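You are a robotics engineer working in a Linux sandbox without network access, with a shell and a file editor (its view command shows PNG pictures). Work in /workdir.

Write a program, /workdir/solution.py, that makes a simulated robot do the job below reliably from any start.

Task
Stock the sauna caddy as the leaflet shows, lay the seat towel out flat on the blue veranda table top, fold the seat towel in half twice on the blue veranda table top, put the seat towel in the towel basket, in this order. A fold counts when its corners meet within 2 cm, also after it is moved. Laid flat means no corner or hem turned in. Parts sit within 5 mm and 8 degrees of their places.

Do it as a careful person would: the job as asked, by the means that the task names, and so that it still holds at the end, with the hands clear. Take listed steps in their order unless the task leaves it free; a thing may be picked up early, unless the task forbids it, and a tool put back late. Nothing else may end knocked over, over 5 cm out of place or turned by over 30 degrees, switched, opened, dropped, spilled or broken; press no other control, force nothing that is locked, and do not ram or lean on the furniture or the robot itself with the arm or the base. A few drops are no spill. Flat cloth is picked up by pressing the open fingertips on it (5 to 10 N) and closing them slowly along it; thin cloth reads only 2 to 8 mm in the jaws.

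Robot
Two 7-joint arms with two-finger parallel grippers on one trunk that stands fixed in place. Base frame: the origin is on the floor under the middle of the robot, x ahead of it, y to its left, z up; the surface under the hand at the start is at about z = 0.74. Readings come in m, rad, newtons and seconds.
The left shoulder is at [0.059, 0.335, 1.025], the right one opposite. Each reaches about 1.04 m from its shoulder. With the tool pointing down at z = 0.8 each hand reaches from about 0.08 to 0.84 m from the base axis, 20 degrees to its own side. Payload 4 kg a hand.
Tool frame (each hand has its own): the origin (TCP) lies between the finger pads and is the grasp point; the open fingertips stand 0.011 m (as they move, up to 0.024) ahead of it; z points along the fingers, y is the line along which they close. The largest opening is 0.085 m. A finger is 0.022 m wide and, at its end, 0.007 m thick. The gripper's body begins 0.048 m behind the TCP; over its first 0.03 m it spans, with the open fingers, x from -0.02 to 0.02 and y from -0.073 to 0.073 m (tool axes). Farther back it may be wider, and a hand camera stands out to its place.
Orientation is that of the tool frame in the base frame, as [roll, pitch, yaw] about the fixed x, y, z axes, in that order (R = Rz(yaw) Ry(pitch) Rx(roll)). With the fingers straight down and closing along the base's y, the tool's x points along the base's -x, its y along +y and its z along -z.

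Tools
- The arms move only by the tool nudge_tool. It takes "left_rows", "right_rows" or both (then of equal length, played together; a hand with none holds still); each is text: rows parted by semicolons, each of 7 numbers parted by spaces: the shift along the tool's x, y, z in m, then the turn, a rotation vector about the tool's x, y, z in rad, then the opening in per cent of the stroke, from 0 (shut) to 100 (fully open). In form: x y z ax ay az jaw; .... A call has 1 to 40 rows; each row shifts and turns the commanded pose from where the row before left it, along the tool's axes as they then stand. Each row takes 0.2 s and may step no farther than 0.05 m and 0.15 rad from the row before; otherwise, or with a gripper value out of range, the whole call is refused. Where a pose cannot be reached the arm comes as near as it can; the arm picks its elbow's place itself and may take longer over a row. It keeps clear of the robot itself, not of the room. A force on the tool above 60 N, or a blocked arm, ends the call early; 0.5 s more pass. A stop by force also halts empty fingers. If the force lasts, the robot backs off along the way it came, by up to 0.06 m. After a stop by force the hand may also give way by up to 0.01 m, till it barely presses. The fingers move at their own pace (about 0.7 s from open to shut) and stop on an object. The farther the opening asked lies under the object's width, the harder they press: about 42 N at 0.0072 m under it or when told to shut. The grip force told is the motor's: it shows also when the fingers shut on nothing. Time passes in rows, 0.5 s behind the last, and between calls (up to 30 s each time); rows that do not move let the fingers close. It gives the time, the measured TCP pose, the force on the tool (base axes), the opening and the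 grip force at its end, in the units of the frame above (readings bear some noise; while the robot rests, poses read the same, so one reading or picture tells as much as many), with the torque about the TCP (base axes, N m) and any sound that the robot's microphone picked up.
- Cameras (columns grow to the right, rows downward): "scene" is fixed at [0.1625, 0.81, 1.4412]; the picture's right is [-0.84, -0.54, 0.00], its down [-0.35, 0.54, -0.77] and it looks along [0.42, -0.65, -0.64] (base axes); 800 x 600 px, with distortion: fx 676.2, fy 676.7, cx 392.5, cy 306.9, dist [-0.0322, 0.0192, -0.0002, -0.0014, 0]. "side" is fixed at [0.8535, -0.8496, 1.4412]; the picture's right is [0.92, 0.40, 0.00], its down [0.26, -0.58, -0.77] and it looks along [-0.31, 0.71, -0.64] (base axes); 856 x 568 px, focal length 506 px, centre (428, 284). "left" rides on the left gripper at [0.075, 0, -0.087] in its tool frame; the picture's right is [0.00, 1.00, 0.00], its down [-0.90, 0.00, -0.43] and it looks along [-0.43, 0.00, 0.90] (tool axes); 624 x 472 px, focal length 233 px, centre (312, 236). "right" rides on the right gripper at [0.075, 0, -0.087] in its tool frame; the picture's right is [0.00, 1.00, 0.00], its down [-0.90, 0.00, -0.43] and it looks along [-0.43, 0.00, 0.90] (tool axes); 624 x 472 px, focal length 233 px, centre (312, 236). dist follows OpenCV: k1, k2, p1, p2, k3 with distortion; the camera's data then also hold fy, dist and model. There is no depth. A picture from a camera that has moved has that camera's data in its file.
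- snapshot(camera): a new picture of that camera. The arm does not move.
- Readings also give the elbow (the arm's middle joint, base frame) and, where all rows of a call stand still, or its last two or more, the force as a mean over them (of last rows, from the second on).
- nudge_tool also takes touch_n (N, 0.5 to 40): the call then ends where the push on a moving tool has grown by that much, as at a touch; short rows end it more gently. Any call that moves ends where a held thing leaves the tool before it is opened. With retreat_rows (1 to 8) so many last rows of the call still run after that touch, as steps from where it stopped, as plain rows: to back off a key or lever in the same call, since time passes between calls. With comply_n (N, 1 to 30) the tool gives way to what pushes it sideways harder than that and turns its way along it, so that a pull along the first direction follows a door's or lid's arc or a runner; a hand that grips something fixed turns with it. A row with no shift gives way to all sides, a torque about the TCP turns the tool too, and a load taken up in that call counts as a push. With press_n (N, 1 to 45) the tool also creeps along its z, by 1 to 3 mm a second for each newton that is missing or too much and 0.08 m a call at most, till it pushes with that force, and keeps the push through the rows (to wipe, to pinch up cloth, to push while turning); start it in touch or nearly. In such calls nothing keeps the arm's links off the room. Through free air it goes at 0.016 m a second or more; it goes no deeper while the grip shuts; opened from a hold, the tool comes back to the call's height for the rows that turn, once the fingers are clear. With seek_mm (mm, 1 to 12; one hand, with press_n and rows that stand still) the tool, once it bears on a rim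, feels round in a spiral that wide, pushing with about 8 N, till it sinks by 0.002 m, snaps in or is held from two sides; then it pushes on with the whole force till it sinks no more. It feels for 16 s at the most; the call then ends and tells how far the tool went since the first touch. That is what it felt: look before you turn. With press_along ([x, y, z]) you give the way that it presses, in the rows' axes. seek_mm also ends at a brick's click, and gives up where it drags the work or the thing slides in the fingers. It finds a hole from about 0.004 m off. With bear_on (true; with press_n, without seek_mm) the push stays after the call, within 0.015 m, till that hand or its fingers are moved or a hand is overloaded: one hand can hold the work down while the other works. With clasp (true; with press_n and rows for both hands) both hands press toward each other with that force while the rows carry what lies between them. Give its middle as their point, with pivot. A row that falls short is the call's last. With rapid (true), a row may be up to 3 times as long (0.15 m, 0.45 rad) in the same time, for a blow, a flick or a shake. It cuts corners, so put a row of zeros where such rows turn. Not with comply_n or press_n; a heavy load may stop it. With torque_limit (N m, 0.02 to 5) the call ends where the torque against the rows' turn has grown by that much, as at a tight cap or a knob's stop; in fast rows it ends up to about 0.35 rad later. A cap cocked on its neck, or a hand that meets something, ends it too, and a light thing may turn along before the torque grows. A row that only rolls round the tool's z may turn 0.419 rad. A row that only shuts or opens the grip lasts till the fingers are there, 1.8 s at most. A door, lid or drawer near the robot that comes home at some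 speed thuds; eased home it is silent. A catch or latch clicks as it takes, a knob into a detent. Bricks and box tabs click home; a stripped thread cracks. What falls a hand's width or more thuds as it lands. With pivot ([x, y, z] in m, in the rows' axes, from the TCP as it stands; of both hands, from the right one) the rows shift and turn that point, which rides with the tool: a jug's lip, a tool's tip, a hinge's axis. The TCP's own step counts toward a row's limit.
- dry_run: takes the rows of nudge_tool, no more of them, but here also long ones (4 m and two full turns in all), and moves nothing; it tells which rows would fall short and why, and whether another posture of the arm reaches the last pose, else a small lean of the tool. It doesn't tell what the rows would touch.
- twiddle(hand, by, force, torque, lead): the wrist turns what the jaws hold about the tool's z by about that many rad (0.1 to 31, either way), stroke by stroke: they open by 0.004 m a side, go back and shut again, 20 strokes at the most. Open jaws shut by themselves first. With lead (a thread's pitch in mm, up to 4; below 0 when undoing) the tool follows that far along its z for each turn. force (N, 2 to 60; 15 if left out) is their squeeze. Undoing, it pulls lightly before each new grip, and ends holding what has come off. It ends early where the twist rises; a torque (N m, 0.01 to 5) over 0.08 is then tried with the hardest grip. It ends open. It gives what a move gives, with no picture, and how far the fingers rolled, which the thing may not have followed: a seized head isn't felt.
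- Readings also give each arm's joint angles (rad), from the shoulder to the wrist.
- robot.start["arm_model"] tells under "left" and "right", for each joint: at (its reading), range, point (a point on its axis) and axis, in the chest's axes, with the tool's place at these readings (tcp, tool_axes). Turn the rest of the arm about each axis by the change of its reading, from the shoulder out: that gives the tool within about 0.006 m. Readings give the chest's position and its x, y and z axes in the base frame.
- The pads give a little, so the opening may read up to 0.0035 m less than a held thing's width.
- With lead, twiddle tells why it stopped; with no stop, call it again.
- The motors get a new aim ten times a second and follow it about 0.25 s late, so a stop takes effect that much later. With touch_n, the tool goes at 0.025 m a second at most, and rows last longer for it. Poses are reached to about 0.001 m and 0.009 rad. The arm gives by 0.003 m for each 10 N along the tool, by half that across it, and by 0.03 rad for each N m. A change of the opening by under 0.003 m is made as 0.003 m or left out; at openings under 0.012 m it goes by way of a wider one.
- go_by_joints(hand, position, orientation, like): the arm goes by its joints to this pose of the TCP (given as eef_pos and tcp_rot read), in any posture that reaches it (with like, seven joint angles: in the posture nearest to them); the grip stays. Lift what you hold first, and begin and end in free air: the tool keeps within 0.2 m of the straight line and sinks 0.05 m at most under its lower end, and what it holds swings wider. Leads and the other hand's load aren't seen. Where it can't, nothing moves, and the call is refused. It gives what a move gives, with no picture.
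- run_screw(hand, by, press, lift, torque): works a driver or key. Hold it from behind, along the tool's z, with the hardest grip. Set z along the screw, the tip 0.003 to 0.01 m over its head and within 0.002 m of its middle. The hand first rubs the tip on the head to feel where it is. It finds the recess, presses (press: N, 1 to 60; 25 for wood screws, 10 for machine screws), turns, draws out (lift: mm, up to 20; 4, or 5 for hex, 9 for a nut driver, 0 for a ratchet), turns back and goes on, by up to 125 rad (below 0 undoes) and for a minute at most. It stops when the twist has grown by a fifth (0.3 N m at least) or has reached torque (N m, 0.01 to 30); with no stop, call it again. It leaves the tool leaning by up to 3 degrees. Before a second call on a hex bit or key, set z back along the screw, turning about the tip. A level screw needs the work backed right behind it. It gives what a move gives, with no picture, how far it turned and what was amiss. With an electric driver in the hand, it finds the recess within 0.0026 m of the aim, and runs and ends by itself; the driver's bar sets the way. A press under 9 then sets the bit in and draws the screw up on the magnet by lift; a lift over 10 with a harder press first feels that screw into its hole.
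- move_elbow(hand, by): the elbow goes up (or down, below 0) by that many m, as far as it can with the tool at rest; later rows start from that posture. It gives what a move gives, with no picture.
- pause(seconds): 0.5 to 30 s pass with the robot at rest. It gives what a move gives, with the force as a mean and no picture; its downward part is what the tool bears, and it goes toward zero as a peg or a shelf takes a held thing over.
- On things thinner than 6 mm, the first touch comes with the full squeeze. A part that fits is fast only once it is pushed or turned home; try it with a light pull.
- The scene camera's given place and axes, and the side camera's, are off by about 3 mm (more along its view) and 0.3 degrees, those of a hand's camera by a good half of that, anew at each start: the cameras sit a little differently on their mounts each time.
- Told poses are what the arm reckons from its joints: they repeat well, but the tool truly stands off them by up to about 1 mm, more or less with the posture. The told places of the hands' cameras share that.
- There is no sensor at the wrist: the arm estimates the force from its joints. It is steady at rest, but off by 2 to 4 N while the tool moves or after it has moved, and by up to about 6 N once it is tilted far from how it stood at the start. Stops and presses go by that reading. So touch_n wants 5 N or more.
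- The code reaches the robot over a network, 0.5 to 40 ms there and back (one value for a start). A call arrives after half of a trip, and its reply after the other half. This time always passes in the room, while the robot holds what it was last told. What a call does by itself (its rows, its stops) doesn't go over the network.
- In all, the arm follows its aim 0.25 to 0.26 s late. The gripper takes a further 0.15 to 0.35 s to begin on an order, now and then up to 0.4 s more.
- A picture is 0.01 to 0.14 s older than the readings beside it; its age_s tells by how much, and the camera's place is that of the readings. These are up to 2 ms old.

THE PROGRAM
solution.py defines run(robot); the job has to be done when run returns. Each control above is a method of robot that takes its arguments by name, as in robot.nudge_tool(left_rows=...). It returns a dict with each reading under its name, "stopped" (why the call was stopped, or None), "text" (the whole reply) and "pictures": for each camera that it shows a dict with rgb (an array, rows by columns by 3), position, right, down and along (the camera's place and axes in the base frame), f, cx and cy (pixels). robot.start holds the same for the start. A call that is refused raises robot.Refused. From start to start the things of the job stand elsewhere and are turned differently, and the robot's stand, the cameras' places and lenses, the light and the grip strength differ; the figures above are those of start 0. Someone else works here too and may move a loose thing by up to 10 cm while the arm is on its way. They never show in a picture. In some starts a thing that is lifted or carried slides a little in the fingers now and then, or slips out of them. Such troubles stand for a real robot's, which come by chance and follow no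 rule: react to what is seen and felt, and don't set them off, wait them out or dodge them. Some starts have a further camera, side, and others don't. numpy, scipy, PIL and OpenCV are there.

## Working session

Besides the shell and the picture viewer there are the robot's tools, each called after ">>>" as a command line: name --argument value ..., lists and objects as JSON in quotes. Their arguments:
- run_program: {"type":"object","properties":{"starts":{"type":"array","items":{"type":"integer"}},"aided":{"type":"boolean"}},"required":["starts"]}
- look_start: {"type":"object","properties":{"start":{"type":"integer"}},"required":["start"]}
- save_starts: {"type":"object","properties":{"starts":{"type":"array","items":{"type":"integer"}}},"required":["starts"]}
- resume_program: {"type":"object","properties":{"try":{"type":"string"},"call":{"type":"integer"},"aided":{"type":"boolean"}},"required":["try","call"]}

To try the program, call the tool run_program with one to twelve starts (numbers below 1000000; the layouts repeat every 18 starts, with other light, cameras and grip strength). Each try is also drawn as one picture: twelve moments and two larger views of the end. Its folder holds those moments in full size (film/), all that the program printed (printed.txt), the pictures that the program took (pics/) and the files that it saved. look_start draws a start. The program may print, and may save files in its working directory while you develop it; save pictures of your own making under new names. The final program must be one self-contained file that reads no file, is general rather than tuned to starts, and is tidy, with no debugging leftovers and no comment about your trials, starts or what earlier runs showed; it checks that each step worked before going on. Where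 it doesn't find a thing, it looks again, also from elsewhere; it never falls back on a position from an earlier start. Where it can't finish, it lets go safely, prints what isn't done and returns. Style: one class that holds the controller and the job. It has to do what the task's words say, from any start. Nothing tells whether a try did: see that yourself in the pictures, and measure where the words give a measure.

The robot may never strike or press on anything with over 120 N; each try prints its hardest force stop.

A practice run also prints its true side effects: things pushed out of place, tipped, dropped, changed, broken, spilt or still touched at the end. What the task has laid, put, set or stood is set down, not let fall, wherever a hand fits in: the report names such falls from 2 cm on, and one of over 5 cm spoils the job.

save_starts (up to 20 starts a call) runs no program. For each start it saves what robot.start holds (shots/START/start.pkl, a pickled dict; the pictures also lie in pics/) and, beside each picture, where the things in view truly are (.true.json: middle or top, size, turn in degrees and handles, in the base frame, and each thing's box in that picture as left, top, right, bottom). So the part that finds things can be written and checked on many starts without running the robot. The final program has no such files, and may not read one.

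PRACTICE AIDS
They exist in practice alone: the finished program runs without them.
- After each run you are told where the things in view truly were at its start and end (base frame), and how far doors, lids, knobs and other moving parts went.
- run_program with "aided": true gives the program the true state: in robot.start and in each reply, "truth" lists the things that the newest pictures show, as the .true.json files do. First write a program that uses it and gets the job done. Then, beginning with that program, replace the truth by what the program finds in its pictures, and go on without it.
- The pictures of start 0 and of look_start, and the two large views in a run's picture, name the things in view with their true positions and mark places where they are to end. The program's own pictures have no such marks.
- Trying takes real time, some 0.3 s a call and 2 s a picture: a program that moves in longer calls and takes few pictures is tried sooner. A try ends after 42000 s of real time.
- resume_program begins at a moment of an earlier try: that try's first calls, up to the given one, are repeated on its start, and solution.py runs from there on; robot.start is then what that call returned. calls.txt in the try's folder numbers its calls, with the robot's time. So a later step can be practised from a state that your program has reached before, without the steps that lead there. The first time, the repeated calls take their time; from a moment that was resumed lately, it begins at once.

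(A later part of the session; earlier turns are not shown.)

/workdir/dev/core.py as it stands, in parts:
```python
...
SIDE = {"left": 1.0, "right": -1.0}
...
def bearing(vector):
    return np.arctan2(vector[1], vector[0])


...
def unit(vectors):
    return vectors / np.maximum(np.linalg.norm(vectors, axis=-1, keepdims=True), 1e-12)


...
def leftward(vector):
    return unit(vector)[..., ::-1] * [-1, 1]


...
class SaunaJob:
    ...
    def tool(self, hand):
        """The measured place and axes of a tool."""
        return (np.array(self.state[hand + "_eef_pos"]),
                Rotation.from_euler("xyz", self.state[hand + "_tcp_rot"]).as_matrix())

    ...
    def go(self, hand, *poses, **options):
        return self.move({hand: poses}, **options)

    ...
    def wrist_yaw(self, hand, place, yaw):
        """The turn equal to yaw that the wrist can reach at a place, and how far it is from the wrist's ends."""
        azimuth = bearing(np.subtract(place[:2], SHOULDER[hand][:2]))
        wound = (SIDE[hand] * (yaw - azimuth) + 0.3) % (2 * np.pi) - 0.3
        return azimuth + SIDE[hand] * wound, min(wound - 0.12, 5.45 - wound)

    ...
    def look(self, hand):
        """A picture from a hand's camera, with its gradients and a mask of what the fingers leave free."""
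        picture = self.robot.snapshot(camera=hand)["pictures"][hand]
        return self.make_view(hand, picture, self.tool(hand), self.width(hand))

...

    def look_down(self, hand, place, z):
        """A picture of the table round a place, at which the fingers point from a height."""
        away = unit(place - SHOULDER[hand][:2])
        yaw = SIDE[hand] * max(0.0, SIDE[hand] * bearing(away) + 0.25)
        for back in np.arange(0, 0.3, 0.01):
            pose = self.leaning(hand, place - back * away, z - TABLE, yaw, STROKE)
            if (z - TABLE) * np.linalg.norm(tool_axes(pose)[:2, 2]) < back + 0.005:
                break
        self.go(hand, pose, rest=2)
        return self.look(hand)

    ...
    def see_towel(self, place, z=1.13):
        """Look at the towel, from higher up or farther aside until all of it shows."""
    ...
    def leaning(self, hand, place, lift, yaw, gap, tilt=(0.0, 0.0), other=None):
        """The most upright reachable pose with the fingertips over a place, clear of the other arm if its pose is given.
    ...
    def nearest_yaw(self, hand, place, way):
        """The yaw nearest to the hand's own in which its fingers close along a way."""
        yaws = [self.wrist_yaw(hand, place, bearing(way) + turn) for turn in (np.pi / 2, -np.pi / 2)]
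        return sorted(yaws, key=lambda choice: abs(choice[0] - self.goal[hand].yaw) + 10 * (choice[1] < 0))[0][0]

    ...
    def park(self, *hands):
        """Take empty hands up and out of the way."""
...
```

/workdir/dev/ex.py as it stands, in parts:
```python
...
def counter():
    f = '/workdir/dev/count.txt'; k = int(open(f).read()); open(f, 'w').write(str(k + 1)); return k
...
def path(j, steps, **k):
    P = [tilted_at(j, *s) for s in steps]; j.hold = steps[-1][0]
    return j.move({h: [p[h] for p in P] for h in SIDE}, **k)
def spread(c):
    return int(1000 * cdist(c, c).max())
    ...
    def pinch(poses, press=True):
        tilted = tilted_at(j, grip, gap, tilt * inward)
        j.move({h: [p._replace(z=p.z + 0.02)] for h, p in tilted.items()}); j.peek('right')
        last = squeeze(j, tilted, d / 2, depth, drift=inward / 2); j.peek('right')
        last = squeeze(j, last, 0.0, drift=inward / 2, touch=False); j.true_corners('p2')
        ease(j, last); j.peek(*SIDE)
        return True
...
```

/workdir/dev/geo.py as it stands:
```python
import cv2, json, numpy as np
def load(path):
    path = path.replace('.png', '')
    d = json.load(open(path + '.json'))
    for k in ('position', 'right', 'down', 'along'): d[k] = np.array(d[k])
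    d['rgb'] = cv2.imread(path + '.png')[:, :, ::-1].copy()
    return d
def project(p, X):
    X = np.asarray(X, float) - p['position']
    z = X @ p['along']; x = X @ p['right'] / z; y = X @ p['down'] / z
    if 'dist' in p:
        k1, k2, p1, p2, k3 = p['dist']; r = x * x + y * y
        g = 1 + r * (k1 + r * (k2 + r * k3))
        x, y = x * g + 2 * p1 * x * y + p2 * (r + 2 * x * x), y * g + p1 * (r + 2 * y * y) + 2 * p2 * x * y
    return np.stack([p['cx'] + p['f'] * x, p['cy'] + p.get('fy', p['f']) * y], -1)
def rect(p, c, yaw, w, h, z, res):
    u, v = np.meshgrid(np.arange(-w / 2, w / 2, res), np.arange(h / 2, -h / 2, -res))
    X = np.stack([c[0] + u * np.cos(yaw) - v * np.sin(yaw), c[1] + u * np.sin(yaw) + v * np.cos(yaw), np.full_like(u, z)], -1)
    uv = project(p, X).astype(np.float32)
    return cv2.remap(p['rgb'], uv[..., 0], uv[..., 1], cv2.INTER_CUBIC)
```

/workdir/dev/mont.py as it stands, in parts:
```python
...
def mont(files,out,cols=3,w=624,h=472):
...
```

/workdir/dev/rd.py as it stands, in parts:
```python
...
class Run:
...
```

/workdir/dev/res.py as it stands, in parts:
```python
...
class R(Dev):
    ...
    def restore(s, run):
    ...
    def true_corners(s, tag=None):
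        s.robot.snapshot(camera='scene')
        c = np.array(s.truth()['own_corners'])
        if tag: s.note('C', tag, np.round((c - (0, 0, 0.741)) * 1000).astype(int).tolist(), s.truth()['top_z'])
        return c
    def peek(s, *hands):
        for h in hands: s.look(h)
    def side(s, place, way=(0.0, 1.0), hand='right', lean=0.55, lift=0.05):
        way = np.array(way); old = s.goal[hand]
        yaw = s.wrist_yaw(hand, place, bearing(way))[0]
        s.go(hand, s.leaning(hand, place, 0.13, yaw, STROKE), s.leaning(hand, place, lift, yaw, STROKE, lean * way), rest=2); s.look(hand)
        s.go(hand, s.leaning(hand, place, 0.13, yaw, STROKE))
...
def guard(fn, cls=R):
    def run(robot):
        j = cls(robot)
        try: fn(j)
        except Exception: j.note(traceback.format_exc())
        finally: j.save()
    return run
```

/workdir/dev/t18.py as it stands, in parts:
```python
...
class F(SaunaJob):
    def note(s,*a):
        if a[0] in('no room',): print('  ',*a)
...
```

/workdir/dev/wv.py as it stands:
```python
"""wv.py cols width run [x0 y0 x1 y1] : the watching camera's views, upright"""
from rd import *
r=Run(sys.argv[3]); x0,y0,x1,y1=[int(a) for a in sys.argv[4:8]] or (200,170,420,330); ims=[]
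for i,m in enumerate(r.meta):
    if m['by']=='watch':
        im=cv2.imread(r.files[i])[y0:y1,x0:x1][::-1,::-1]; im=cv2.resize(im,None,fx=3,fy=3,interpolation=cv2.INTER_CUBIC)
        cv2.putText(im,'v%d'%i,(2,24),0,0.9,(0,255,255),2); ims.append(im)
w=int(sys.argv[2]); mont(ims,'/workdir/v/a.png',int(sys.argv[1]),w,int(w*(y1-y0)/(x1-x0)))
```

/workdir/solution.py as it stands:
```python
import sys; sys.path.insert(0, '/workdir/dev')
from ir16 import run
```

```bash
cd /workdir; tail -n +6 runs/048_start11/log.txt | cut -c1-220; python dev/wv.py 4 400 048_start11 250 245 380 345
```

```text
[1 v-1 t429 r1] C half [[324, -54, 1], [326, -56, 16], [653, -54, 19], [660, -50, 7]] 0.76
[4 v-1 t442 r10] apart 0.028268398640482008
[6 v-1 t448 r14] dz 0.00026900841096644257
[9 v0 t449 r19] C (3, 0.3) [[328, -54, 0], [330, -53, 20], [653, -54, 19], [660, -50, 7]] 0.761
[12 v1 t450 r26] C (12, 12) [[336, -54, 12], [347, -52, 31], [653, -54, 19], [660, -50, 7]] 0.772
[15 v2 t452 r33] C (27, 25) [[326, -55, 0], [358, -34, 27], [653, -54, 19], [660, -50, 7]] 0.768
[18 v3 t454 r38] C (48, 32) [[326, -55, 0], [329, -55, 20], [653, -54, 19], [660, -50, 7]] 0.761
[21 v4 t455 r40] C back [[326, -55, 0], [329, -55, 20], [653, -54, 19], [660, -50, 7]] 0.761
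[24 v5 t457 r43] C straddle [[326, -55, 0], [326, -59, 12], [653, -54, 19], [660, -50, 7]] 0.76
[27 v6 t460 r55] C shut [[327, -56, 0], [363, -29, 8], [653, -54, 19], [660, -50, 7]] 0.76
[27 v6 t460 r55] w 0.0
[30 v7 t461 r59] C up [[327, -56, 0], [341, -47, 26], [653, -54, 19], [660, -50, 7]] 0.767
[30 v7 t461 r59] w 0.0
```

View /workdir/v/a.png

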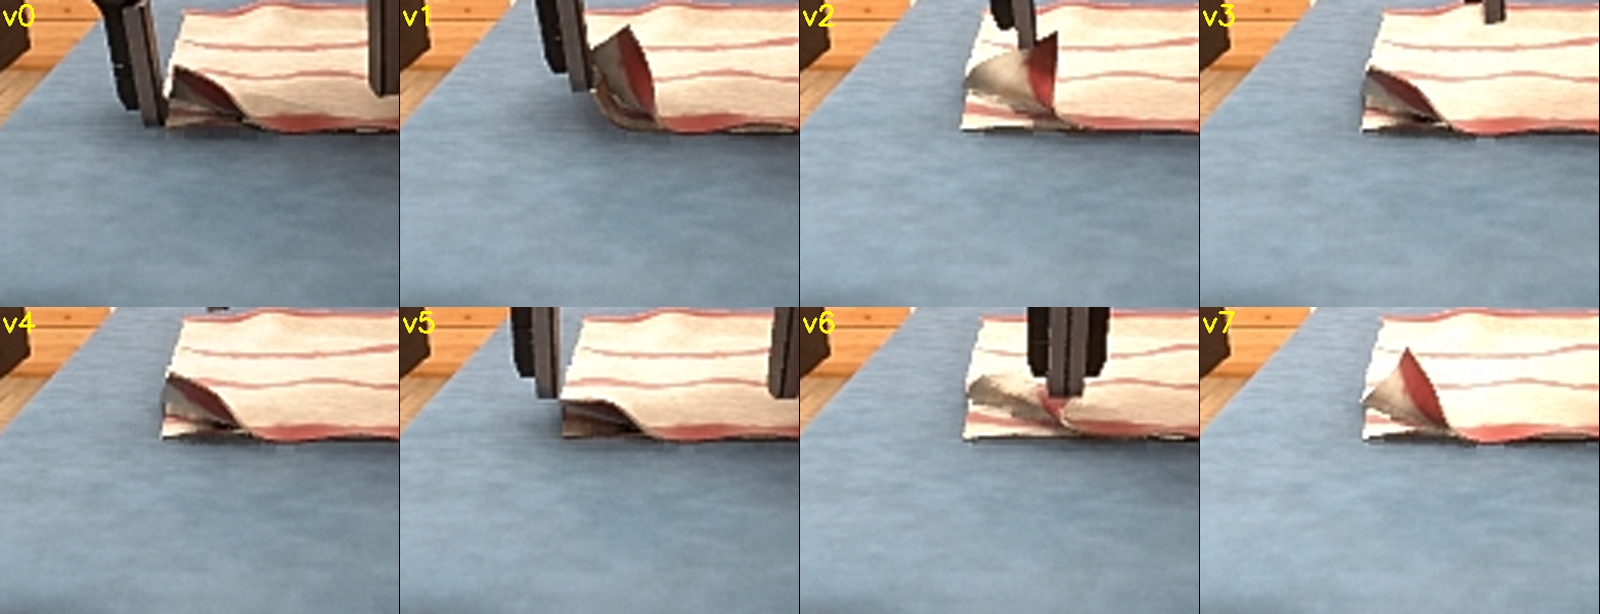

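```bash
cd /workdir
cat > dev/ir16.py <<'E'
from ex import *
def watch(j, tag):
    j.watch(); c = j.true_corners(); j.note('C', tag, np.round((c[:2] - (0, 0, 0.741)) * 1000).astype(int).tolist())
class W(R):
    def watch(s): s.look('right')
def main(j):
    j.restore('012_start11'); k = counter()
    c = j.true_corners('half')[0][:2]; inward = np.array([1.0, 0])
    j.park(*SIDE); way = np.array([0, 1.0]); place = c + (0.02, -0.115)
    yaw = j.wrist_yaw('right', place, bearing(way))[0]
    eye = j.leaning('right', place, 0.015, yaw, STROKE, 0.55 * way)
    j.go('right', j.leaning('right', place, 0.13, yaw, STROKE), eye, rest=1)
    gap = 0.08
    for n, v in enumerate(VARIANTS[k]):
        edge = j.true_corners()[0][:2] + (0, 0.014)
        at = lambda along, lift, g=gap, tilt=0.13: j.leaning('left', edge + (along + g / 2) * inward, lift, np.pi / 2, g, tilt * inward)
        j.go('left', at(-0.012, 0.05 if n else 0.13), at(-0.012, 0.015), rest=1)
        j.go('left', at(-0.012, -0.006), touch_n=6); dz = j.tool('left')[0][2] - at(-0.012, 0).z
        for leg in v:
            j.go('left', *(at(a / 1000, dz + h / 1000) for a, h in leg), pace=0.005, rest=1); watch(j, str(leg[-1]))
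        a, h = v[-1][-1]
        j.go('left', at(-0.015, h / 1000 + 0.002), at(-0.015, 0.03), pace=0.02, rest=1)
VARIANTS = [[[[(3, 0.3), (7, 6), (12, 11)], [(20, 11)], [(30, 11)], [(40, 11)]],
             [[(3, 0.3), (7, 6), (12, 11)], [(20, 7)], [(30, 4)], [(40, 3)]],
             [[(3, 0.3), (6, 3), (10, 6)], [(20, 6)], [(30, 6)], [(40, 6)]],
             [[(10, 0.3)], [(20, 0.3)], [(30, 0.3)], [(40, 0.3)]]]]
run = guard(main, W)
E
echo 0 > dev/count.txt
```

```text
(no output)
```

>>> resume_program --try "033_start11" --call 248 --aided true

```text
start 11: the program ran to its end; ended at 487 s after 68 calls; force stops 0; side effects: none; picture: runs/049_start11/film.png
truly, at the start (base frame, m): sauna caddy middle [0.518, 0.431, 0.751], turned -89.0 degrees; brown scent bottle middle [0.473, 0.252, 0.785], turned -10.0 degrees; green scent bottle middle [0.456, 0.054, 0.785], turned 76.0 degrees; grey scent bottle middle [0.583, 0.138, 0.785], turned 20.0 degrees; foot balm pot middle [0.299, 0.191, 0.766], turned 135.0 degrees; round yellow soap middle [0.364, 0.019, 0.758], turned -65.0 degrees; round bath brush middle [0.482, 0.181, 0.773], turned -59.0 degrees; berry cordial can middle [0.591, 0.212, 0.786], turned 46.0 degrees; berry cordial can middle [0.641, -0.006, 0.786], turned 26.0 degrees; seat towel middle [0.446, -0.115, 0.759], its own corners [[0.456, -0.01, 0.741], [0.511, -0.158, 0.741], [0.392, -0.23, 0.742], [0.347, -0.063, 0.756]], 27% lying open; blue veranda table top top [0.62, -0.05, 0.74], turned -90.0 degrees; towel basket top [0.538, -0.43, 0.745], turned -114.0 degrees; towel basket middle [0.538, -0.43, 0.76], turned -114.0 degrees; sauna caddy leaflet middle [0.83, 0.223, 0.873], turned -95.0 degrees
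truly, at the end (base frame, m): sauna caddy middle [0.518, 0.431, 0.751], turned -89.0 degrees; brown scent bottle middle [0.561, 0.468, 0.793], turned -92.0 degrees; green scent bottle middle [0.563, 0.397, 0.793], turned 136.0 degrees; grey scent bottle middle [0.483, 0.466, 0.793], turned 19.0 degrees; foot balm pot middle [0.484, 0.395, 0.774], turned 135.0 degrees; round yellow soap middle [0.405, 0.463, 0.766], turned -65.0 degrees; round bath brush middle [0.407, 0.393, 0.781], turned -59.0 degrees; berry cordial can middle [0.639, 0.399, 0.794], turned 39.0 degrees; berry cordial can middle [0.637, 0.47, 0.794], turned 25.0 degrees; seat towel middle [0.489, 0.045, 0.743], its own corners [[0.341, -0.054, 0.748], [0.345, -0.046, 0.774], [0.645, -0.064, 0.757], [0.658, -0.052, 0.75]], 49% lying open; blue veranda table top top [0.62, -0.05, 0.74], turned -90.0 degrees; towel basket top [0.538, -0.43, 0.745], turned -114.0 degrees; towel basket middle [0.538, -0.43, 0.76], turned -114.0 degrees
```

```bash
cd /workdir; tail -n +6 runs/049_start11/log.txt | cut -c1-220; python dev/wv.py 4 360 049_start11 265 255 365 335
```

```text
[1 v-1 t429 r1] C half [[324, -54, 1], [326, -56, 16], [653, -54, 19], [660, -50, 7]] 0.76
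[10 v0 t451 r23] C (12, 11) [[335, -53, 11], [343, -51, 30]]
[13 v1 t452 r27] C (20, 11) [[345, -52, 15], [369, -39, 31]]
[16 v2 t454 r32] C (30, 11) [[362, -50, 15], [386, -34, 7]]
[19 v3 t455 r36] C (40, 11) [[372, -50, 13], [395, -35, 3]]
[26 v4 t461 r49] C (12, 11) [[341, -54, 13], [362, -44, 35]]
[29 v5 t462 r53] C (20, 7) [[348, -56, 12], [377, -38, 30]]
[32 v6 t464 r58] C (30, 4) [[363, -56, 9], [397, -32, 11]]
[35 v7 t465 r62] C (40, 3) [[377, -52, 8], [406, -33, 20]]
[42 v8 t471 r75] C (10, 6) [[345, -53, 16], [376, -28, 30]]
[45 v9 t473 r80] C (20, 6) [[357, -54, 18], [390, -26, 15]]
[48 v10 t474 r85] C (30, 6) [[368, -54, 18], [403, -26, 18]]
[51 v11 t475 r89] C (40, 6) [[376, -49, 22], [413, -23, 23]]
[58 v12 t482 r104] C (10, 0.3) [[348, -55, 8], [363, -41, 36]]
[61 v13 t483 r109] C (20, 0.3) [[360, -53, 9], [379, -36, 36]]
[64 v14 t484 r113] C (30, 0.3) [[369, -52, 10], [392, -30, 35]]
[67 v15 t485 r117] C (40, 0.3) [[379, -51, 10], [397, -40, 36]]
```

View /workdir/v/a.png

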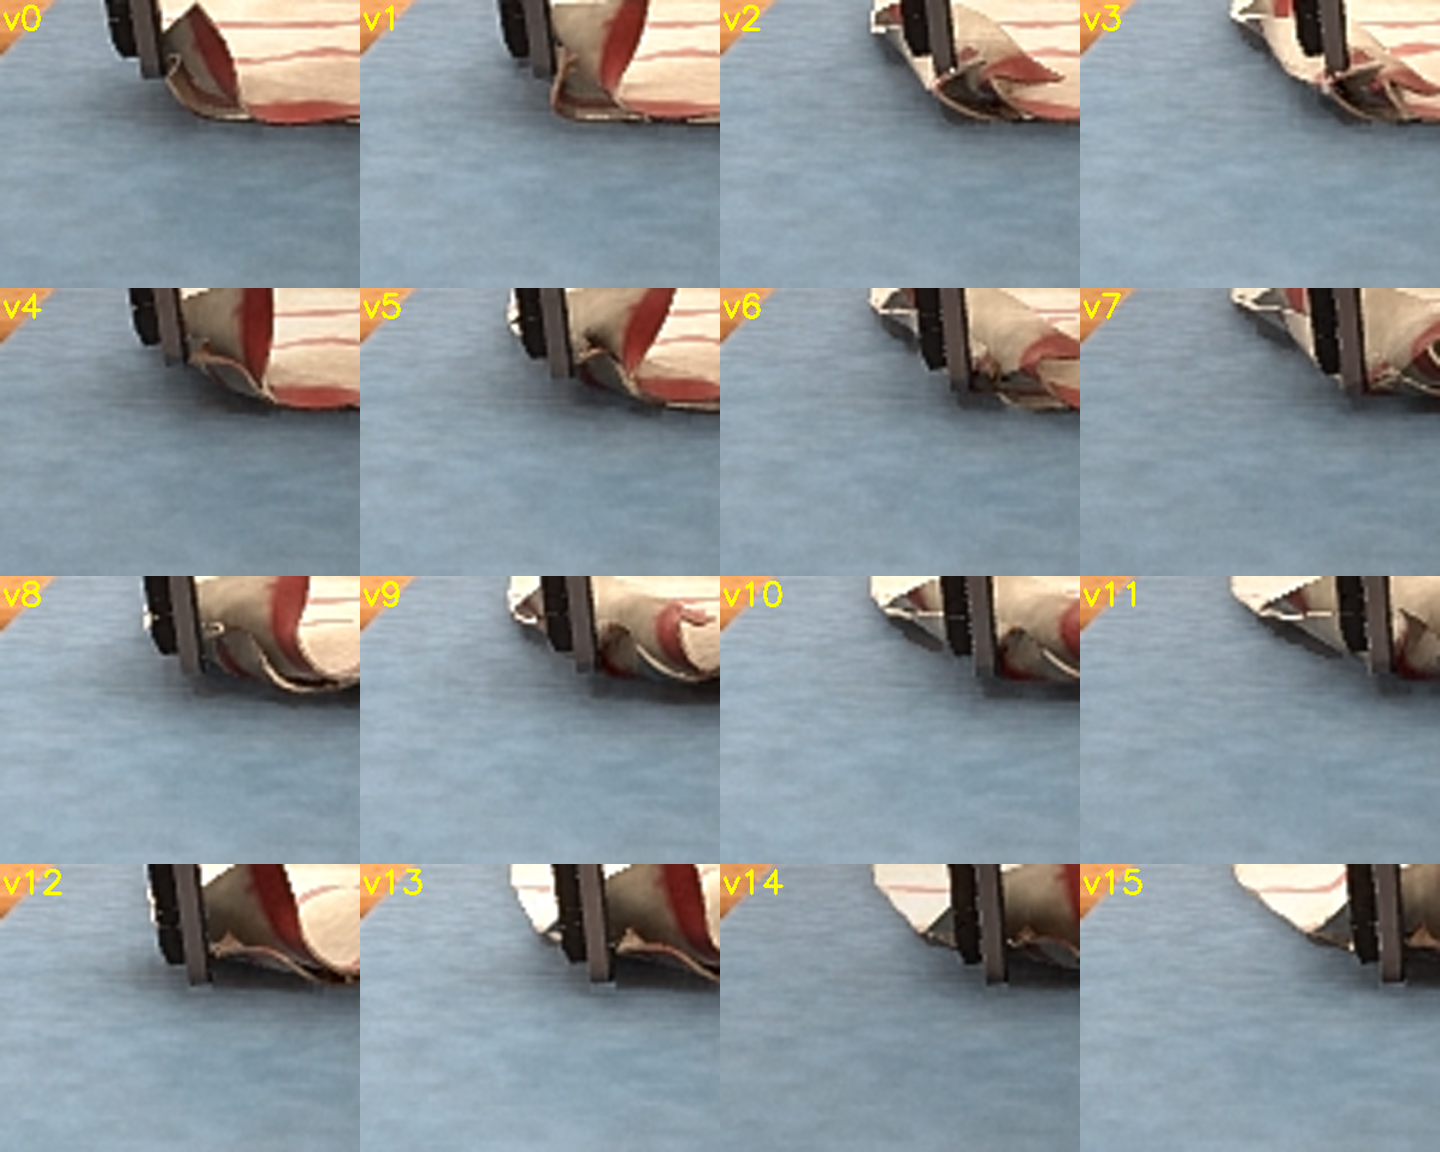

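```bash
cd /workdir; for r in 031 032 033 034 035 037 038 039 040 041 042 043 044; do for d in runs/${r}_start*; do echo "== $d"; grep -E "VAR| C |eased|==" $d/log.txt | cut -c1-150 | sed 's/^\[[^]]*\]//' | head -12; done; done
```

```text
== runs/031_start11
 VAR (0.05, 0.005) (0.05, 0.07)
 C half [[581, 190, 6], [575, 190, 0], [576, -139, 0], [577, -144, 2]] 0.755
 C p2 [[585, 183, 7], [579, 183, 0], [577, -105, 0], [578, -104, 3]] 0.768
 eased [0.0076, 0.0032]
 C hung [[413, -69, 17], [554, -29, 2], [608, -70, 164], [416, -68, 322]] 1.077
 C half down [[493, 9, 0], [555, -28, 3], [634, -10, 99], [554, -24, 126]] 1.022
 C down [[494, 10, 1], [554, -28, 0], [682, 161, 7], [572, 84, 0]] 0.796
 C open [[491, -9, 0], [554, -33, 0], [677, 153, 8], [569, 72, 0]] 0.79
 C skim1 [[492, -69, 0], [558, -85, 0], [678, 99, 9], [567, 9, 0]] 0.787
 C skim2 [[495, -121, 0], [560, -135, 0], [672, 49, 9], [568, -43, 0]] 0.787
 C fold [[495, -121, 0], [560, -135, 0], [672, 49, 9], [568, -43, 0]] 0.787
 == fold 245
== runs/032_start11
 VAR (0.05, 0.005) (0.05, 0.07)
 C half [[581, 190, 6], [575, 190, 0], [576, -139, 0], [577, -144, 2]] 0.755
 C p2 [[584, 184, 7], [578, 183, 0], [578, -103, 1], [577, -103, 5]] 0.768
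 eased [0.0036, 0.0032]
 C hung [[604, -36, 2], [591, -36, 0], [590, -73, 283], [591, -73, 299]] 1.056
 C half down [[599, -53, 2], [587, -47, 0], [589, -78, 287], [590, -78, 303]] 1.06
 C down [[602, -45, 3], [589, -45, 0], [590, -6, 13], [591, -6, 29]] 0.786
 C open [[607, -50, 5], [593, -51, 0], [589, -29, 4], [585, -40, 5]] 0.77
 C skim1 [[608, -48, 4], [594, -50, 0], [585, -28, 4], [580, -43, 5]] 0.777
 C skim2 [[613, -56, 4], [602, -63, 0], [585, -48, 4], [584, -63, 5]] 0.778
 C fold [[613, -56, 4], [602, -63, 0], [585, -48, 4], [584, -63, 5]] 0.778
 == fold 29
== runs/033_start11
 VAR {}
 C flat [[320, 268, 3], [321, -161, 9], [653, -158, 8], [655, 273, 3]] 0.751
 eased [0.0025, 0.0025]
 C hung [[322, -84, 6], [336, -116, 10], [648, -110, 6], [657, -84, 8]] 0.962
 C half [[324, -54, 1], [326, -56, 16], [653, -54, 19], [660, -50, 7]] 0.76
 eased [0.004, 0.0036]
 C hung [[377, -70, 301], [377, -67, 325], [420, -76, 16], [398, -80, 11]] 1.066
 C over [[489, -69, 52], [490, -67, 76], [400, -82, 0], [392, -77, 3]] 0.817
 C down [[435, -66, 17], [435, -63, 41], [399, -81, 0], [391, -77, 3]] 0.782
 C open [[408, -67, 12], [403, -65, 35], [397, -82, 0], [389, -77, 4]] 0.776
 C skim [[368, -59, 9], [356, -64, 30], [362, -78, 0], [354, -74, 5]] 0.771
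 C fold [[368, -59, 9], [356, -64, 30], [362, -78, 0], [354, -74, 5]] 0.771
== runs/034_start11
 VAR {'mode': 'one', 'depth': 0.05, 'lift': 0.08}
 == start [368. -59. 750.] [[-12, -5, 21], [-6, -19, -9], [-14, -15, -4]] spread 33 top 0.771
 == slid [ 528. -181.  756.] [[-6, 4, 22], [-17, -5, -15], [-21, 3, -11]] spread 39 top 0.778
== runs/035_start11
 VAR {'mode': 'two', 'depth': 0.05, 'lift': 0.06}
 == start [368. -59. 750.] [[-12, -5, 21], [-6, -19, -9], [-14, -15, -4]] spread 33 top 0.771
 == slid [ 537. -181.  751.] [[-12, 2, 22], [-19, -11, -10], [-22, -3, -5]] spread 35 top 0.773
== runs/037_start11
 VAR {'mode': 'two', 'depth': 0.05, 'lift': 0.06}
 == start [368. -59. 750.] [[-12, -5, 21], [-6, -19, -9], [-14, -15, -4]] spread 33 top 0.771
 == slid [598. -63. 750.] [[-2, 13, 21], [-18, 13, -9], [-12, 19, -4]] spread 34 top 0.771
 eased [0.0112, 0.0072]
 == pinched [592. -45. 755.] [[1, 14, 19], [-7, 12, -14], [0, 18, -10]] spread 34 top 0.792
 == before [ 548. -160.  753.] [[-2, 14, 20], [-7, 10, -12], [0, 15, -7]] spread 32 top 0.83
 == over [ 479. -218.  753.] [[2, 14, 23], [-12, 3, -11], [-4, 13, -8]] spread 38 top 0.831
 == in [ 444. -333.  792.] [[17, -28, -6], [-11, -7, -7], [0, 2, 0]] spread 35 top 0.792
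 == stowed [ 443. -337.  791.] [[16, -28, -5], [-12, -7, -7], [-1, 2, 0]] spread 35 top 0.791
== runs/038_start11
 VAR {}
 C half [[324, -54, 1], [326, -56, 16], [653, -54, 19], [660, -50, 7]] 0.76
 eased [0.004, 0.0068]
 C hung [[369, -74, 269], [364, -78, 276], [410, -62, 10], [360, -65, 0]] 1.048
 C over [[491, -73, 28], [486, -77, 35], [416, -64, 0], [382, -53, 0]] 0.809
 C down [[447, -46, 2], [431, -49, 3], [390, -61, 0], [376, -51, 1]] 0.776
 C open [[442, -52, 3], [426, -48, 3], [390, -61, 0], [375, -51, 2]] 0.773
 C fold [[442, -52, 3], [426, -48, 3], [390, -61, 0], [375, -51, 2]] 0.773
 == fold 67
 C turned [[519, -123, 4], [524, -101, 4], [515, -70, 0], [526, -57, 2]] 0.773
 eased [0.0043]
 C pinched [[518, -124, 4], [522, -101, 4], [511, -72, 0], [522, -58, 3]] 0.782
== runs/039_start11
 VAR {'INSET2': 0.035}
 C half [[324, -54, 1], [326, -56, 16], [653, -54, 19], [660, -50, 7]] 0.76
 eased [0.0025, 0.0065]
 C fold [[334, -51, 0], [329, -48, 15], [652, -55, 20], [660, -51, 7]] 0.762
 == fold 331
== runs/040_start11
 VAR {'DEPTH2': 0.048, 'GAP2': 0.06, 'INSET2': 0.035, 'TILT2': 0.05}
 C half [[324, -54, 1], [326, -56, 16], [653, -54, 19], [660, -50, 7]] 0.76
 eased [0.0036, 0.004]
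 C hung [[369, -80, 300], [375, -74, 311], [426, -93, 31], [386, -54, 0]] 1.068
 C over [[481, -79, 50], [488, -73, 62], [436, -98, 0], [392, -42, 0]] 0.818
 C down [[452, -93, 14], [458, -86, 25], [436, -99, 0], [393, -41, 0]] 0.782
 C open [[435, -94, 5], [421, -89, 30], [425, -101, 0], [383, -40, 0]] 0.78
 C fold [[436, -95, 3], [408, -93, 31], [425, -101, 0], [381, -40, 0]] 0.778
 == fold 77
 C turned [[519, -111, 2], [525, -88, 17], [515, -72, 0], [579, -72, 0]] 0.767
 eased [0.0032]
 C pinched [[519, -110, 2], [526, -83, 17], [513, -71, 0], [584, -72, 0]] 0.784
== runs/041_start11
 VAR {}
 C half [[324, -54, 1], [326, -56, 16], [653, -54, 19], [660, -50, 7]] 0.76
 eased [0.0065, 0.0032]
 C over [[330, -58, 0], [333, -59, 16], [410, -53, 100], [411, -44, 70]] 0.841
 C over [[330, -57, 0], [333, -58, 17], [388, -45, 66], [388, -37, 36]] 0.807
 C down [[330, -63, 0], [334, -63, 19], [372, -47, 44], [372, -38, 14]] 0.785
 C open [[331, -63, 0], [334, -64, 18], [349, -42, 38], [358, -40, 16]] 0.779
 C ironed [[389, -55, 0], [387, -60, 6], [380, -43, 6], [292, -77, 130]] 0.89
 C ironed [[438, -13, 0], [441, -17, 3], [426, -8, 4], [319, -118, 4]] 0.781
 C fold [[438, -13, 0], [441, -17, 3], [426, -8, 4], [319, -118, 4]] 0.781
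 == fold 158
== runs/042_start11
 VAR {'DEPTH2': 0.041}
 C half [[324, -54, 1], [326, -56, 16], [653, -54, 19], [660, -50, 7]] 0.76
 eased [0.005, 0.0022]
 C fold [[328, -57, 0], [330, -58, 16], [645, -46, 35], [645, -35, 19]] 0.776
 == fold 319
== runs/043_start11
 VAR {}
 C half [[324, -54, 1], [326, -56, 16], [653, -54, 19], [660, -50, 7]] 0.76
 eased [0.0058, 0.0032]
 C over [[330, -57, 0], [332, -58, 16], [412, -54, 100], [413, -48, 92]] 0.843
 C down [[324, -58, 0], [327, -57, 21], [376, -53, 44], [377, -47, 36]] 0.788
 C open [[322, -59, 0], [324, -60, 17], [352, -42, 48], [353, -45, 29]] 0.789
 C skim 0.013 [[323, -58, 0], [322, -63, 4], [317, -53, 8], [336, -47, 7]] 0.763
 C skim 0.011 [[323, -58, 0], [322, -63, 4], [317, -53, 7], [336, -46, 7]] 0.763
 C skim 0.009 [[320, -52, 0], [319, -56, 7], [317, -47, 9], [445, 25, 24]] 0.771
 C skim 0 [[320, -52, 0], [318, -56, 4], [316, -47, 5], [445, 25, 24]] 0.771
 C skim 0.011 [[320, -51, 0], [318, -55, 3], [316, -46, 5], [445, 21, 26]] 0.768
 C fold [[320, -51, 0], [318, -55, 3], [316, -46, 5], [445, 21, 26]] 0.768
== runs/044_start11
 VAR {'DEPTH2': 0.041}
 C half [[324, -54, 1], [326, -56, 16], [653, -54, 19], [660, -50, 7]] 0.76
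 eased [0.0101, 0.0032]
 C over [[333, -58, 1], [336, -59, 17], [406, -57, 103], [407, -42, 98]] 0.845
 C down [[333, -58, 0], [337, -58, 20], [378, -55, 44], [379, -40, 39]] 0.786
 C open [[334, -59, 0], [335, -61, 14], [353, -50, 42], [362, -50, 15]] 0.783
 C skim 0.013 [[334, -59, 0], [332, -63, 5], [327, -56, 7], [361, -54, 8]] 0.768
 C skim 0.011 [[334, -59, 0], [332, -63, 5], [327, -56, 7], [362, -55, 8]] 0.767
 C skim 0.009 [[334, -59, 0], [332, -63, 5], [327, -56, 7], [362, -55, 8]] 0.767
 C skim 0 [[333, -58, 0], [331, -63, 4], [326, -56, 6], [363, -56, 7]] 0.767
 C skim 0.011 [[334, -58, 0], [332, -62, 5], [327, -55, 6], [364, -56, 8]] 0.764
 C fold [[334, -58, 0], [332, -62, 4], [326, -55, 6], [363, -56, 8]] 0.765
```

```bash
cd /workdir; cat > dev/ir17.py <<'E'
from ex import *
class W(R):
    def watch(s): s.look('right')
def main(j):
    j.restore('012_start11'); k = counter(); v = dict(BASE, **VARIANTS[k]); j.note('VAR', v)
    c = j.true_corners('half')[:, :2]; near, far = c[:2].mean(0), c[2:].mean(0); way = unit(far - near); left = leftward(way)
    depth = v['depth']; gap = depth + 0.012; hand = 'right'
    j.park(*SIDE)
    place = far + (0.003, 0) + v['inset'] * left - (depth - gap / 2) * way
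    pose = j.leaning(hand, place, 0.0, j.nearest_yaw(hand, place, way), gap, -0.05 * way)
    j.go(hand, *(pose._replace(z=pose.z + lift) for lift in (0.1, 0.025)), rest=1)
    if not j.pinch({hand: pose}, -way): return
    j.true_corners('pinched')
    base = near + v['inset'] * left; flap = 0.165 - depth
    at = lambda along, lift, g=0.0, lean=0.0: j.leaning(hand, base + along * way, lift, pose.yaw, g, -lean * way)
    arc = [at(0.165 + flap * np.cos(a), 0.85 * flap * np.sin(a), 0.0, v['lean'] * max(0, a - 1.2) / 1.1) for a in np.arange(0.5, 2.4, 0.3)]
    j.go(hand, *arc[:4], pace=0.03); j.true_corners('up'); j.peek(hand)
    j.go(hand, *arc[4:], pace=0.03); j.true_corners('over'); j.peek(hand)
    j.go(hand, at(depth + 0.012, 0.035, 0.0, v['lean']), at(depth - 0.002, 0.014, 0.0, v['lean']), pace=0.015, rest=1); j.true_corners('down'); j.peek(hand)
    j.go(hand, at(depth - 0.014, 0.014, 0.028, v['lean']), rest=3); j.true_corners('open')
    j.go(hand, at(0.0, 0.02, 0.028, v['lean']), pace=0.012); j.go(hand, at(-0.01, 0.13, 0.028))
    j.note('==', spread(j.true_corners('done')))
    j.side(near + (0.05, -0.06)); j.park(hand); j.see_towel(j.site, 1.0)
BASE = dict(depth=0.048, inset=0.1, lean=0.0)
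VARIANTS = [{}, dict(inset=0.07, lean=0.5)]
run = guard(main, W)
E
cat > dev/av.py <<'E'
"""av.py cols width run ... : all views of some runs (side views upright)"""
from rd import *
ims=[]
for a in sys.argv[3:]:
    d,_,idx=a.partition(':'); r=Run(d)
    for i in [int(i) for i in idx.split(',')] if idx else range(len(r.meta)):
        m=r.meta[i]; im=cv2.imread(r.files[i])
        if m['by']=='side': im=im[40:290,130:500][::-1,::-1]
        elif m['by']=='look_down': im=im[60:330,110:510]
        im=cv2.resize(im,(624,440),interpolation=cv2.INTER_CUBIC)
        cv2.putText(im,'%s v%d'%(os.path.basename(r.d)[:3],i),(2,24),0,0.9,(0,255,255),2); ims.append(im)
w=int(sys.argv[2]); mont(ims,'/workdir/v/a.png',int(sys.argv[1]),w,int(w*440/624))
E
echo 0 > dev/count.txt; sed -i 's/ir16/ir17/' solution.py
```

```text
(no output)
```

>>> resume_program --try "033_start11" --call 248 --aided true

```text
start 11: the program ran to its end; ended at 475 s after 28 calls; force stops 0; side effects: none; picture: runs/050_start11/film.png
truly, at the start (base frame, m): sauna caddy middle [0.518, 0.431, 0.751], turned -89.0 degrees; brown scent bottle middle [0.473, 0.252, 0.785], turned -10.0 degrees; green scent bottle middle [0.456, 0.054, 0.785], turned 76.0 degrees; grey scent bottle middle [0.583, 0.138, 0.785], turned 20.0 degrees; foot balm pot middle [0.299, 0.191, 0.766], turned 135.0 degrees; round yellow soap middle [0.364, 0.019, 0.758], turned -65.0 degrees; round bath brush middle [0.482, 0.181, 0.773], turned -59.0 degrees; berry cordial can middle [0.591, 0.212, 0.786], turned 46.0 degrees; berry cordial can middle [0.641, -0.006, 0.786], turned 26.0 degrees; seat towel middle [0.446, -0.115, 0.759], its own corners [[0.456, -0.01, 0.741], [0.511, -0.158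, 0.741], [0.392, -0.23, 0.742], [0.347, -0.063, 0.756]], 27% lying open; blue veranda table top top [0.62, -0.05, 0.74], turned -90.0 degrees; towel basket top [0.538, -0.43, 0.745], turned -114.0 degrees; towel basket middle [0.538, -0.43, 0.76], turned -114.0 degrees; sauna caddy leaflet middle [0.83, 0.223, 0.873], turned -95.0 degrees
truly, at the end (base frame, m): sauna caddy middle [0.518, 0.431, 0.751], turned -89.0 degrees; brown scent bottle middle [0.561, 0.468, 0.793], turned -92.0 degrees; green scent bottle middle [0.563, 0.397, 0.793], turned 136.0 degrees; grey scent bottle middle [0.483, 0.466, 0.793], turned 19.0 degrees; foot balm pot middle [0.484, 0.395, 0.774], turned 135.0 degrees; round yellow soap middle [0.405, 0.463, 0.766], turned -65.0 degrees; round bath brush middle [0.407, 0.393, 0.781], turned -59.0 degrees; berry cordial can middle [0.639, 0.399, 0.794], turned 39.0 degrees; berry cordial can middle [0.637, 0.47, 0.794], turned 25.0 degrees; seat towel middle [0.407, 0.046, 0.745], its own corners [[0.324, -0.057, 0.741], [0.323, -0.061, 0.747], [0.319, -0.054, 0.747], [0.419, 0.004, 0.746]], 26% lying open; blue veranda table top top [0.62, -0.05, 0.74], turned -90.0 degrees; towel basket top [0.538, -0.43, 0.745], turned -114.0 degrees; towel basket middle [0.538, -0.43, 0.76], turned -114.0 degrees; sauna caddy leaflet middle [0.83, 0.223, 0.873], turned -95.0 degrees
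```

>>> resume_program --try "033_start11" --call 248 --aided true

```text
start 11: the program ran to its end; ended at 477 s after 28 calls; force stops 0; side effects: none; picture: runs/051_start11/film.png
truly, at the start (base frame, m): sauna caddy middle [0.518, 0.431, 0.751], turned -89.0 degrees; brown scent bottle middle [0.473, 0.252, 0.785], turned -10.0 degrees; green scent bottle middle [0.456, 0.054, 0.785], turned 76.0 degrees; grey scent bottle middle [0.583, 0.138, 0.785], turned 20.0 degrees; foot balm pot middle [0.299, 0.191, 0.766], turned 135.0 degrees; round yellow soap middle [0.364, 0.019, 0.758], turned -65.0 degrees; round bath brush middle [0.482, 0.181, 0.773], turned -59.0 degrees; berry cordial can middle [0.591, 0.212, 0.786], turned 46.0 degrees; berry cordial can middle [0.641, -0.006, 0.786], turned 26.0 degrees; seat towel middle [0.446, -0.115, 0.759], its own corners [[0.456, -0.01, 0.741], [0.511, -0.158, 0.741], [0.392, -0.23, 0.742], [0.347, -0.063, 0.756]], 27% lying open; blue veranda table top top [0.62, -0.05, 0.74], turned -90.0 degrees; towel basket top [0.538, -0.43, 0.745], turned -114.0 degrees; towel basket middle [0.538, -0.43, 0.76], turned -114.0 degrees; sauna caddy leaflet middle [0.83, 0.223, 0.873], turned -95.0 degrees
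truly, at the end (base frame, m): sauna caddy middle [0.518, 0.431, 0.751], turned -89.0 degrees; brown scent bottle middle [0.561, 0.468, 0.793], turned -92.0 degrees; green scent bottle middle [0.563, 0.397, 0.793], turned 136.0 degrees; grey scent bottle middle [0.483, 0.466, 0.793], turned 19.0 degrees; foot balm pot middle [0.484, 0.395, 0.774], turned 135.0 degrees; round yellow soap middle [0.405, 0.463, 0.766], turned -65.0 degrees; round bath brush middle [0.407, 0.393, 0.781], turned -59.0 degrees; berry cordial can middle [0.639, 0.399, 0.794], turned 39.0 degrees; berry cordial can middle [0.637, 0.47, 0.794], turned 25.0 degrees; seat towel middle [0.4, 0.042, 0.745], its own corners [[0.315, -0.055, 0.741], [0.312, -0.059, 0.742], [0.309, -0.057, 0.747], [0.32, -0.049, 0.75]], 25% lying open; blue veranda table top top [0.62, -0.05, 0.74], turned -90.0 degrees; towel basket top [0.538, -0.43, 0.745], turned -114.0 degrees; towel basket middle [0.538, -0.43, 0.76], turned -114.0 degrees; sauna caddy leaflet middle [0.83, 0.223, 0.873], turned -95.0 degrees
```

```bash
cd /workdir; for r in 050 051; do tail -n +6 runs/${r}_start11/log.txt | grep -v touch | cut -c1-220; done; python dev/av.py 4 400 050_start11:1,2,4,5 051_start11:1,2,4,5
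```

```text
[0 v-1 t429 r0] VAR {'depth': 0.048, 'inset': 0.1, 'lean': 0.0}
[1 v-1 t429 r1] C half [[324, -54, 1], [326, -56, 16], [653, -54, 19], [660, -50, 7]] 0.76
[5 v-1 t442 r18] shut [(0.0079, [3.8, -1.3, 4.4])]
[6 v-1 t444 r28] eased [0.0068]
[8 v0 t444 r30] C pinched [[324, -54, 0], [326, -56, 16], [644, -50, 26], [653, -40, 15]] 0.77
[10 v0 t446 r37] C up [[324, -54, 0], [326, -56, 16], [546, -39, 81], [540, -14, 54]] 0.855
[13 v1 t448 r45] C over [[324, -54, 0], [326, -56, 16], [456, -39, 66], [452, -10, 36]] 0.832
[16 v2 t450 r54] C down [[324, -55, 0], [327, -56, 17], [408, -43, 29], [428, -18, 25]] 0.774
[19 v3 t451 r60] C open [[324, -57, 0], [323, -61, 7], [319, -52, 7], [424, -4, 5]] 0.769
[22 v3 t454 r66] C done [[324, -57, 0], [323, -61, 6], [319, -54, 6], [419, 4, 5]] 0.77
[22 v3 t454 r66] == 115
[0 v-1 t429 r0] VAR {'depth': 0.048, 'inset': 0.07, 'lean': 0.5}
[1 v-1 t429 r1] C half [[324, -54, 1], [326, -56, 16], [653, -54, 19], [660, -50, 7]] 0.76
[5 v-1 t442 r23] shut [(0.0086, [3.0, -1.4, 5.9])]
[6 v-1 t445 r36] eased [0.0068]
[8 v0 t445 r37] C pinched [[325, -55, 0], [327, -56, 16], [633, -53, 36], [636, -42, 31]] 0.777
[10 v0 t447 r46] C up [[325, -55, 0], [327, -56, 16], [531, -54, 116], [534, -43, 111]] 0.857
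[13 v1 t450 r57] C over [[325, -55, 0], [327, -56, 16], [447, -50, 87], [443, -42, 82]] 0.831
[16 v2 t452 r67] C down [[324, -55, 0], [326, -57, 16], [396, -55, 24], [400, -44, 20]] 0.774
[19 v3 t453 r73] C open [[315, -55, 0], [313, -59, 7], [310, -57, 10], [322, -47, 11]] 0.775
[22 v3 t456 r81] C done [[315, -55, 0], [312, -59, 1], [309, -57, 6], [320, -49, 9]] 0.776
[22 v3 t456 r81] == 15
```

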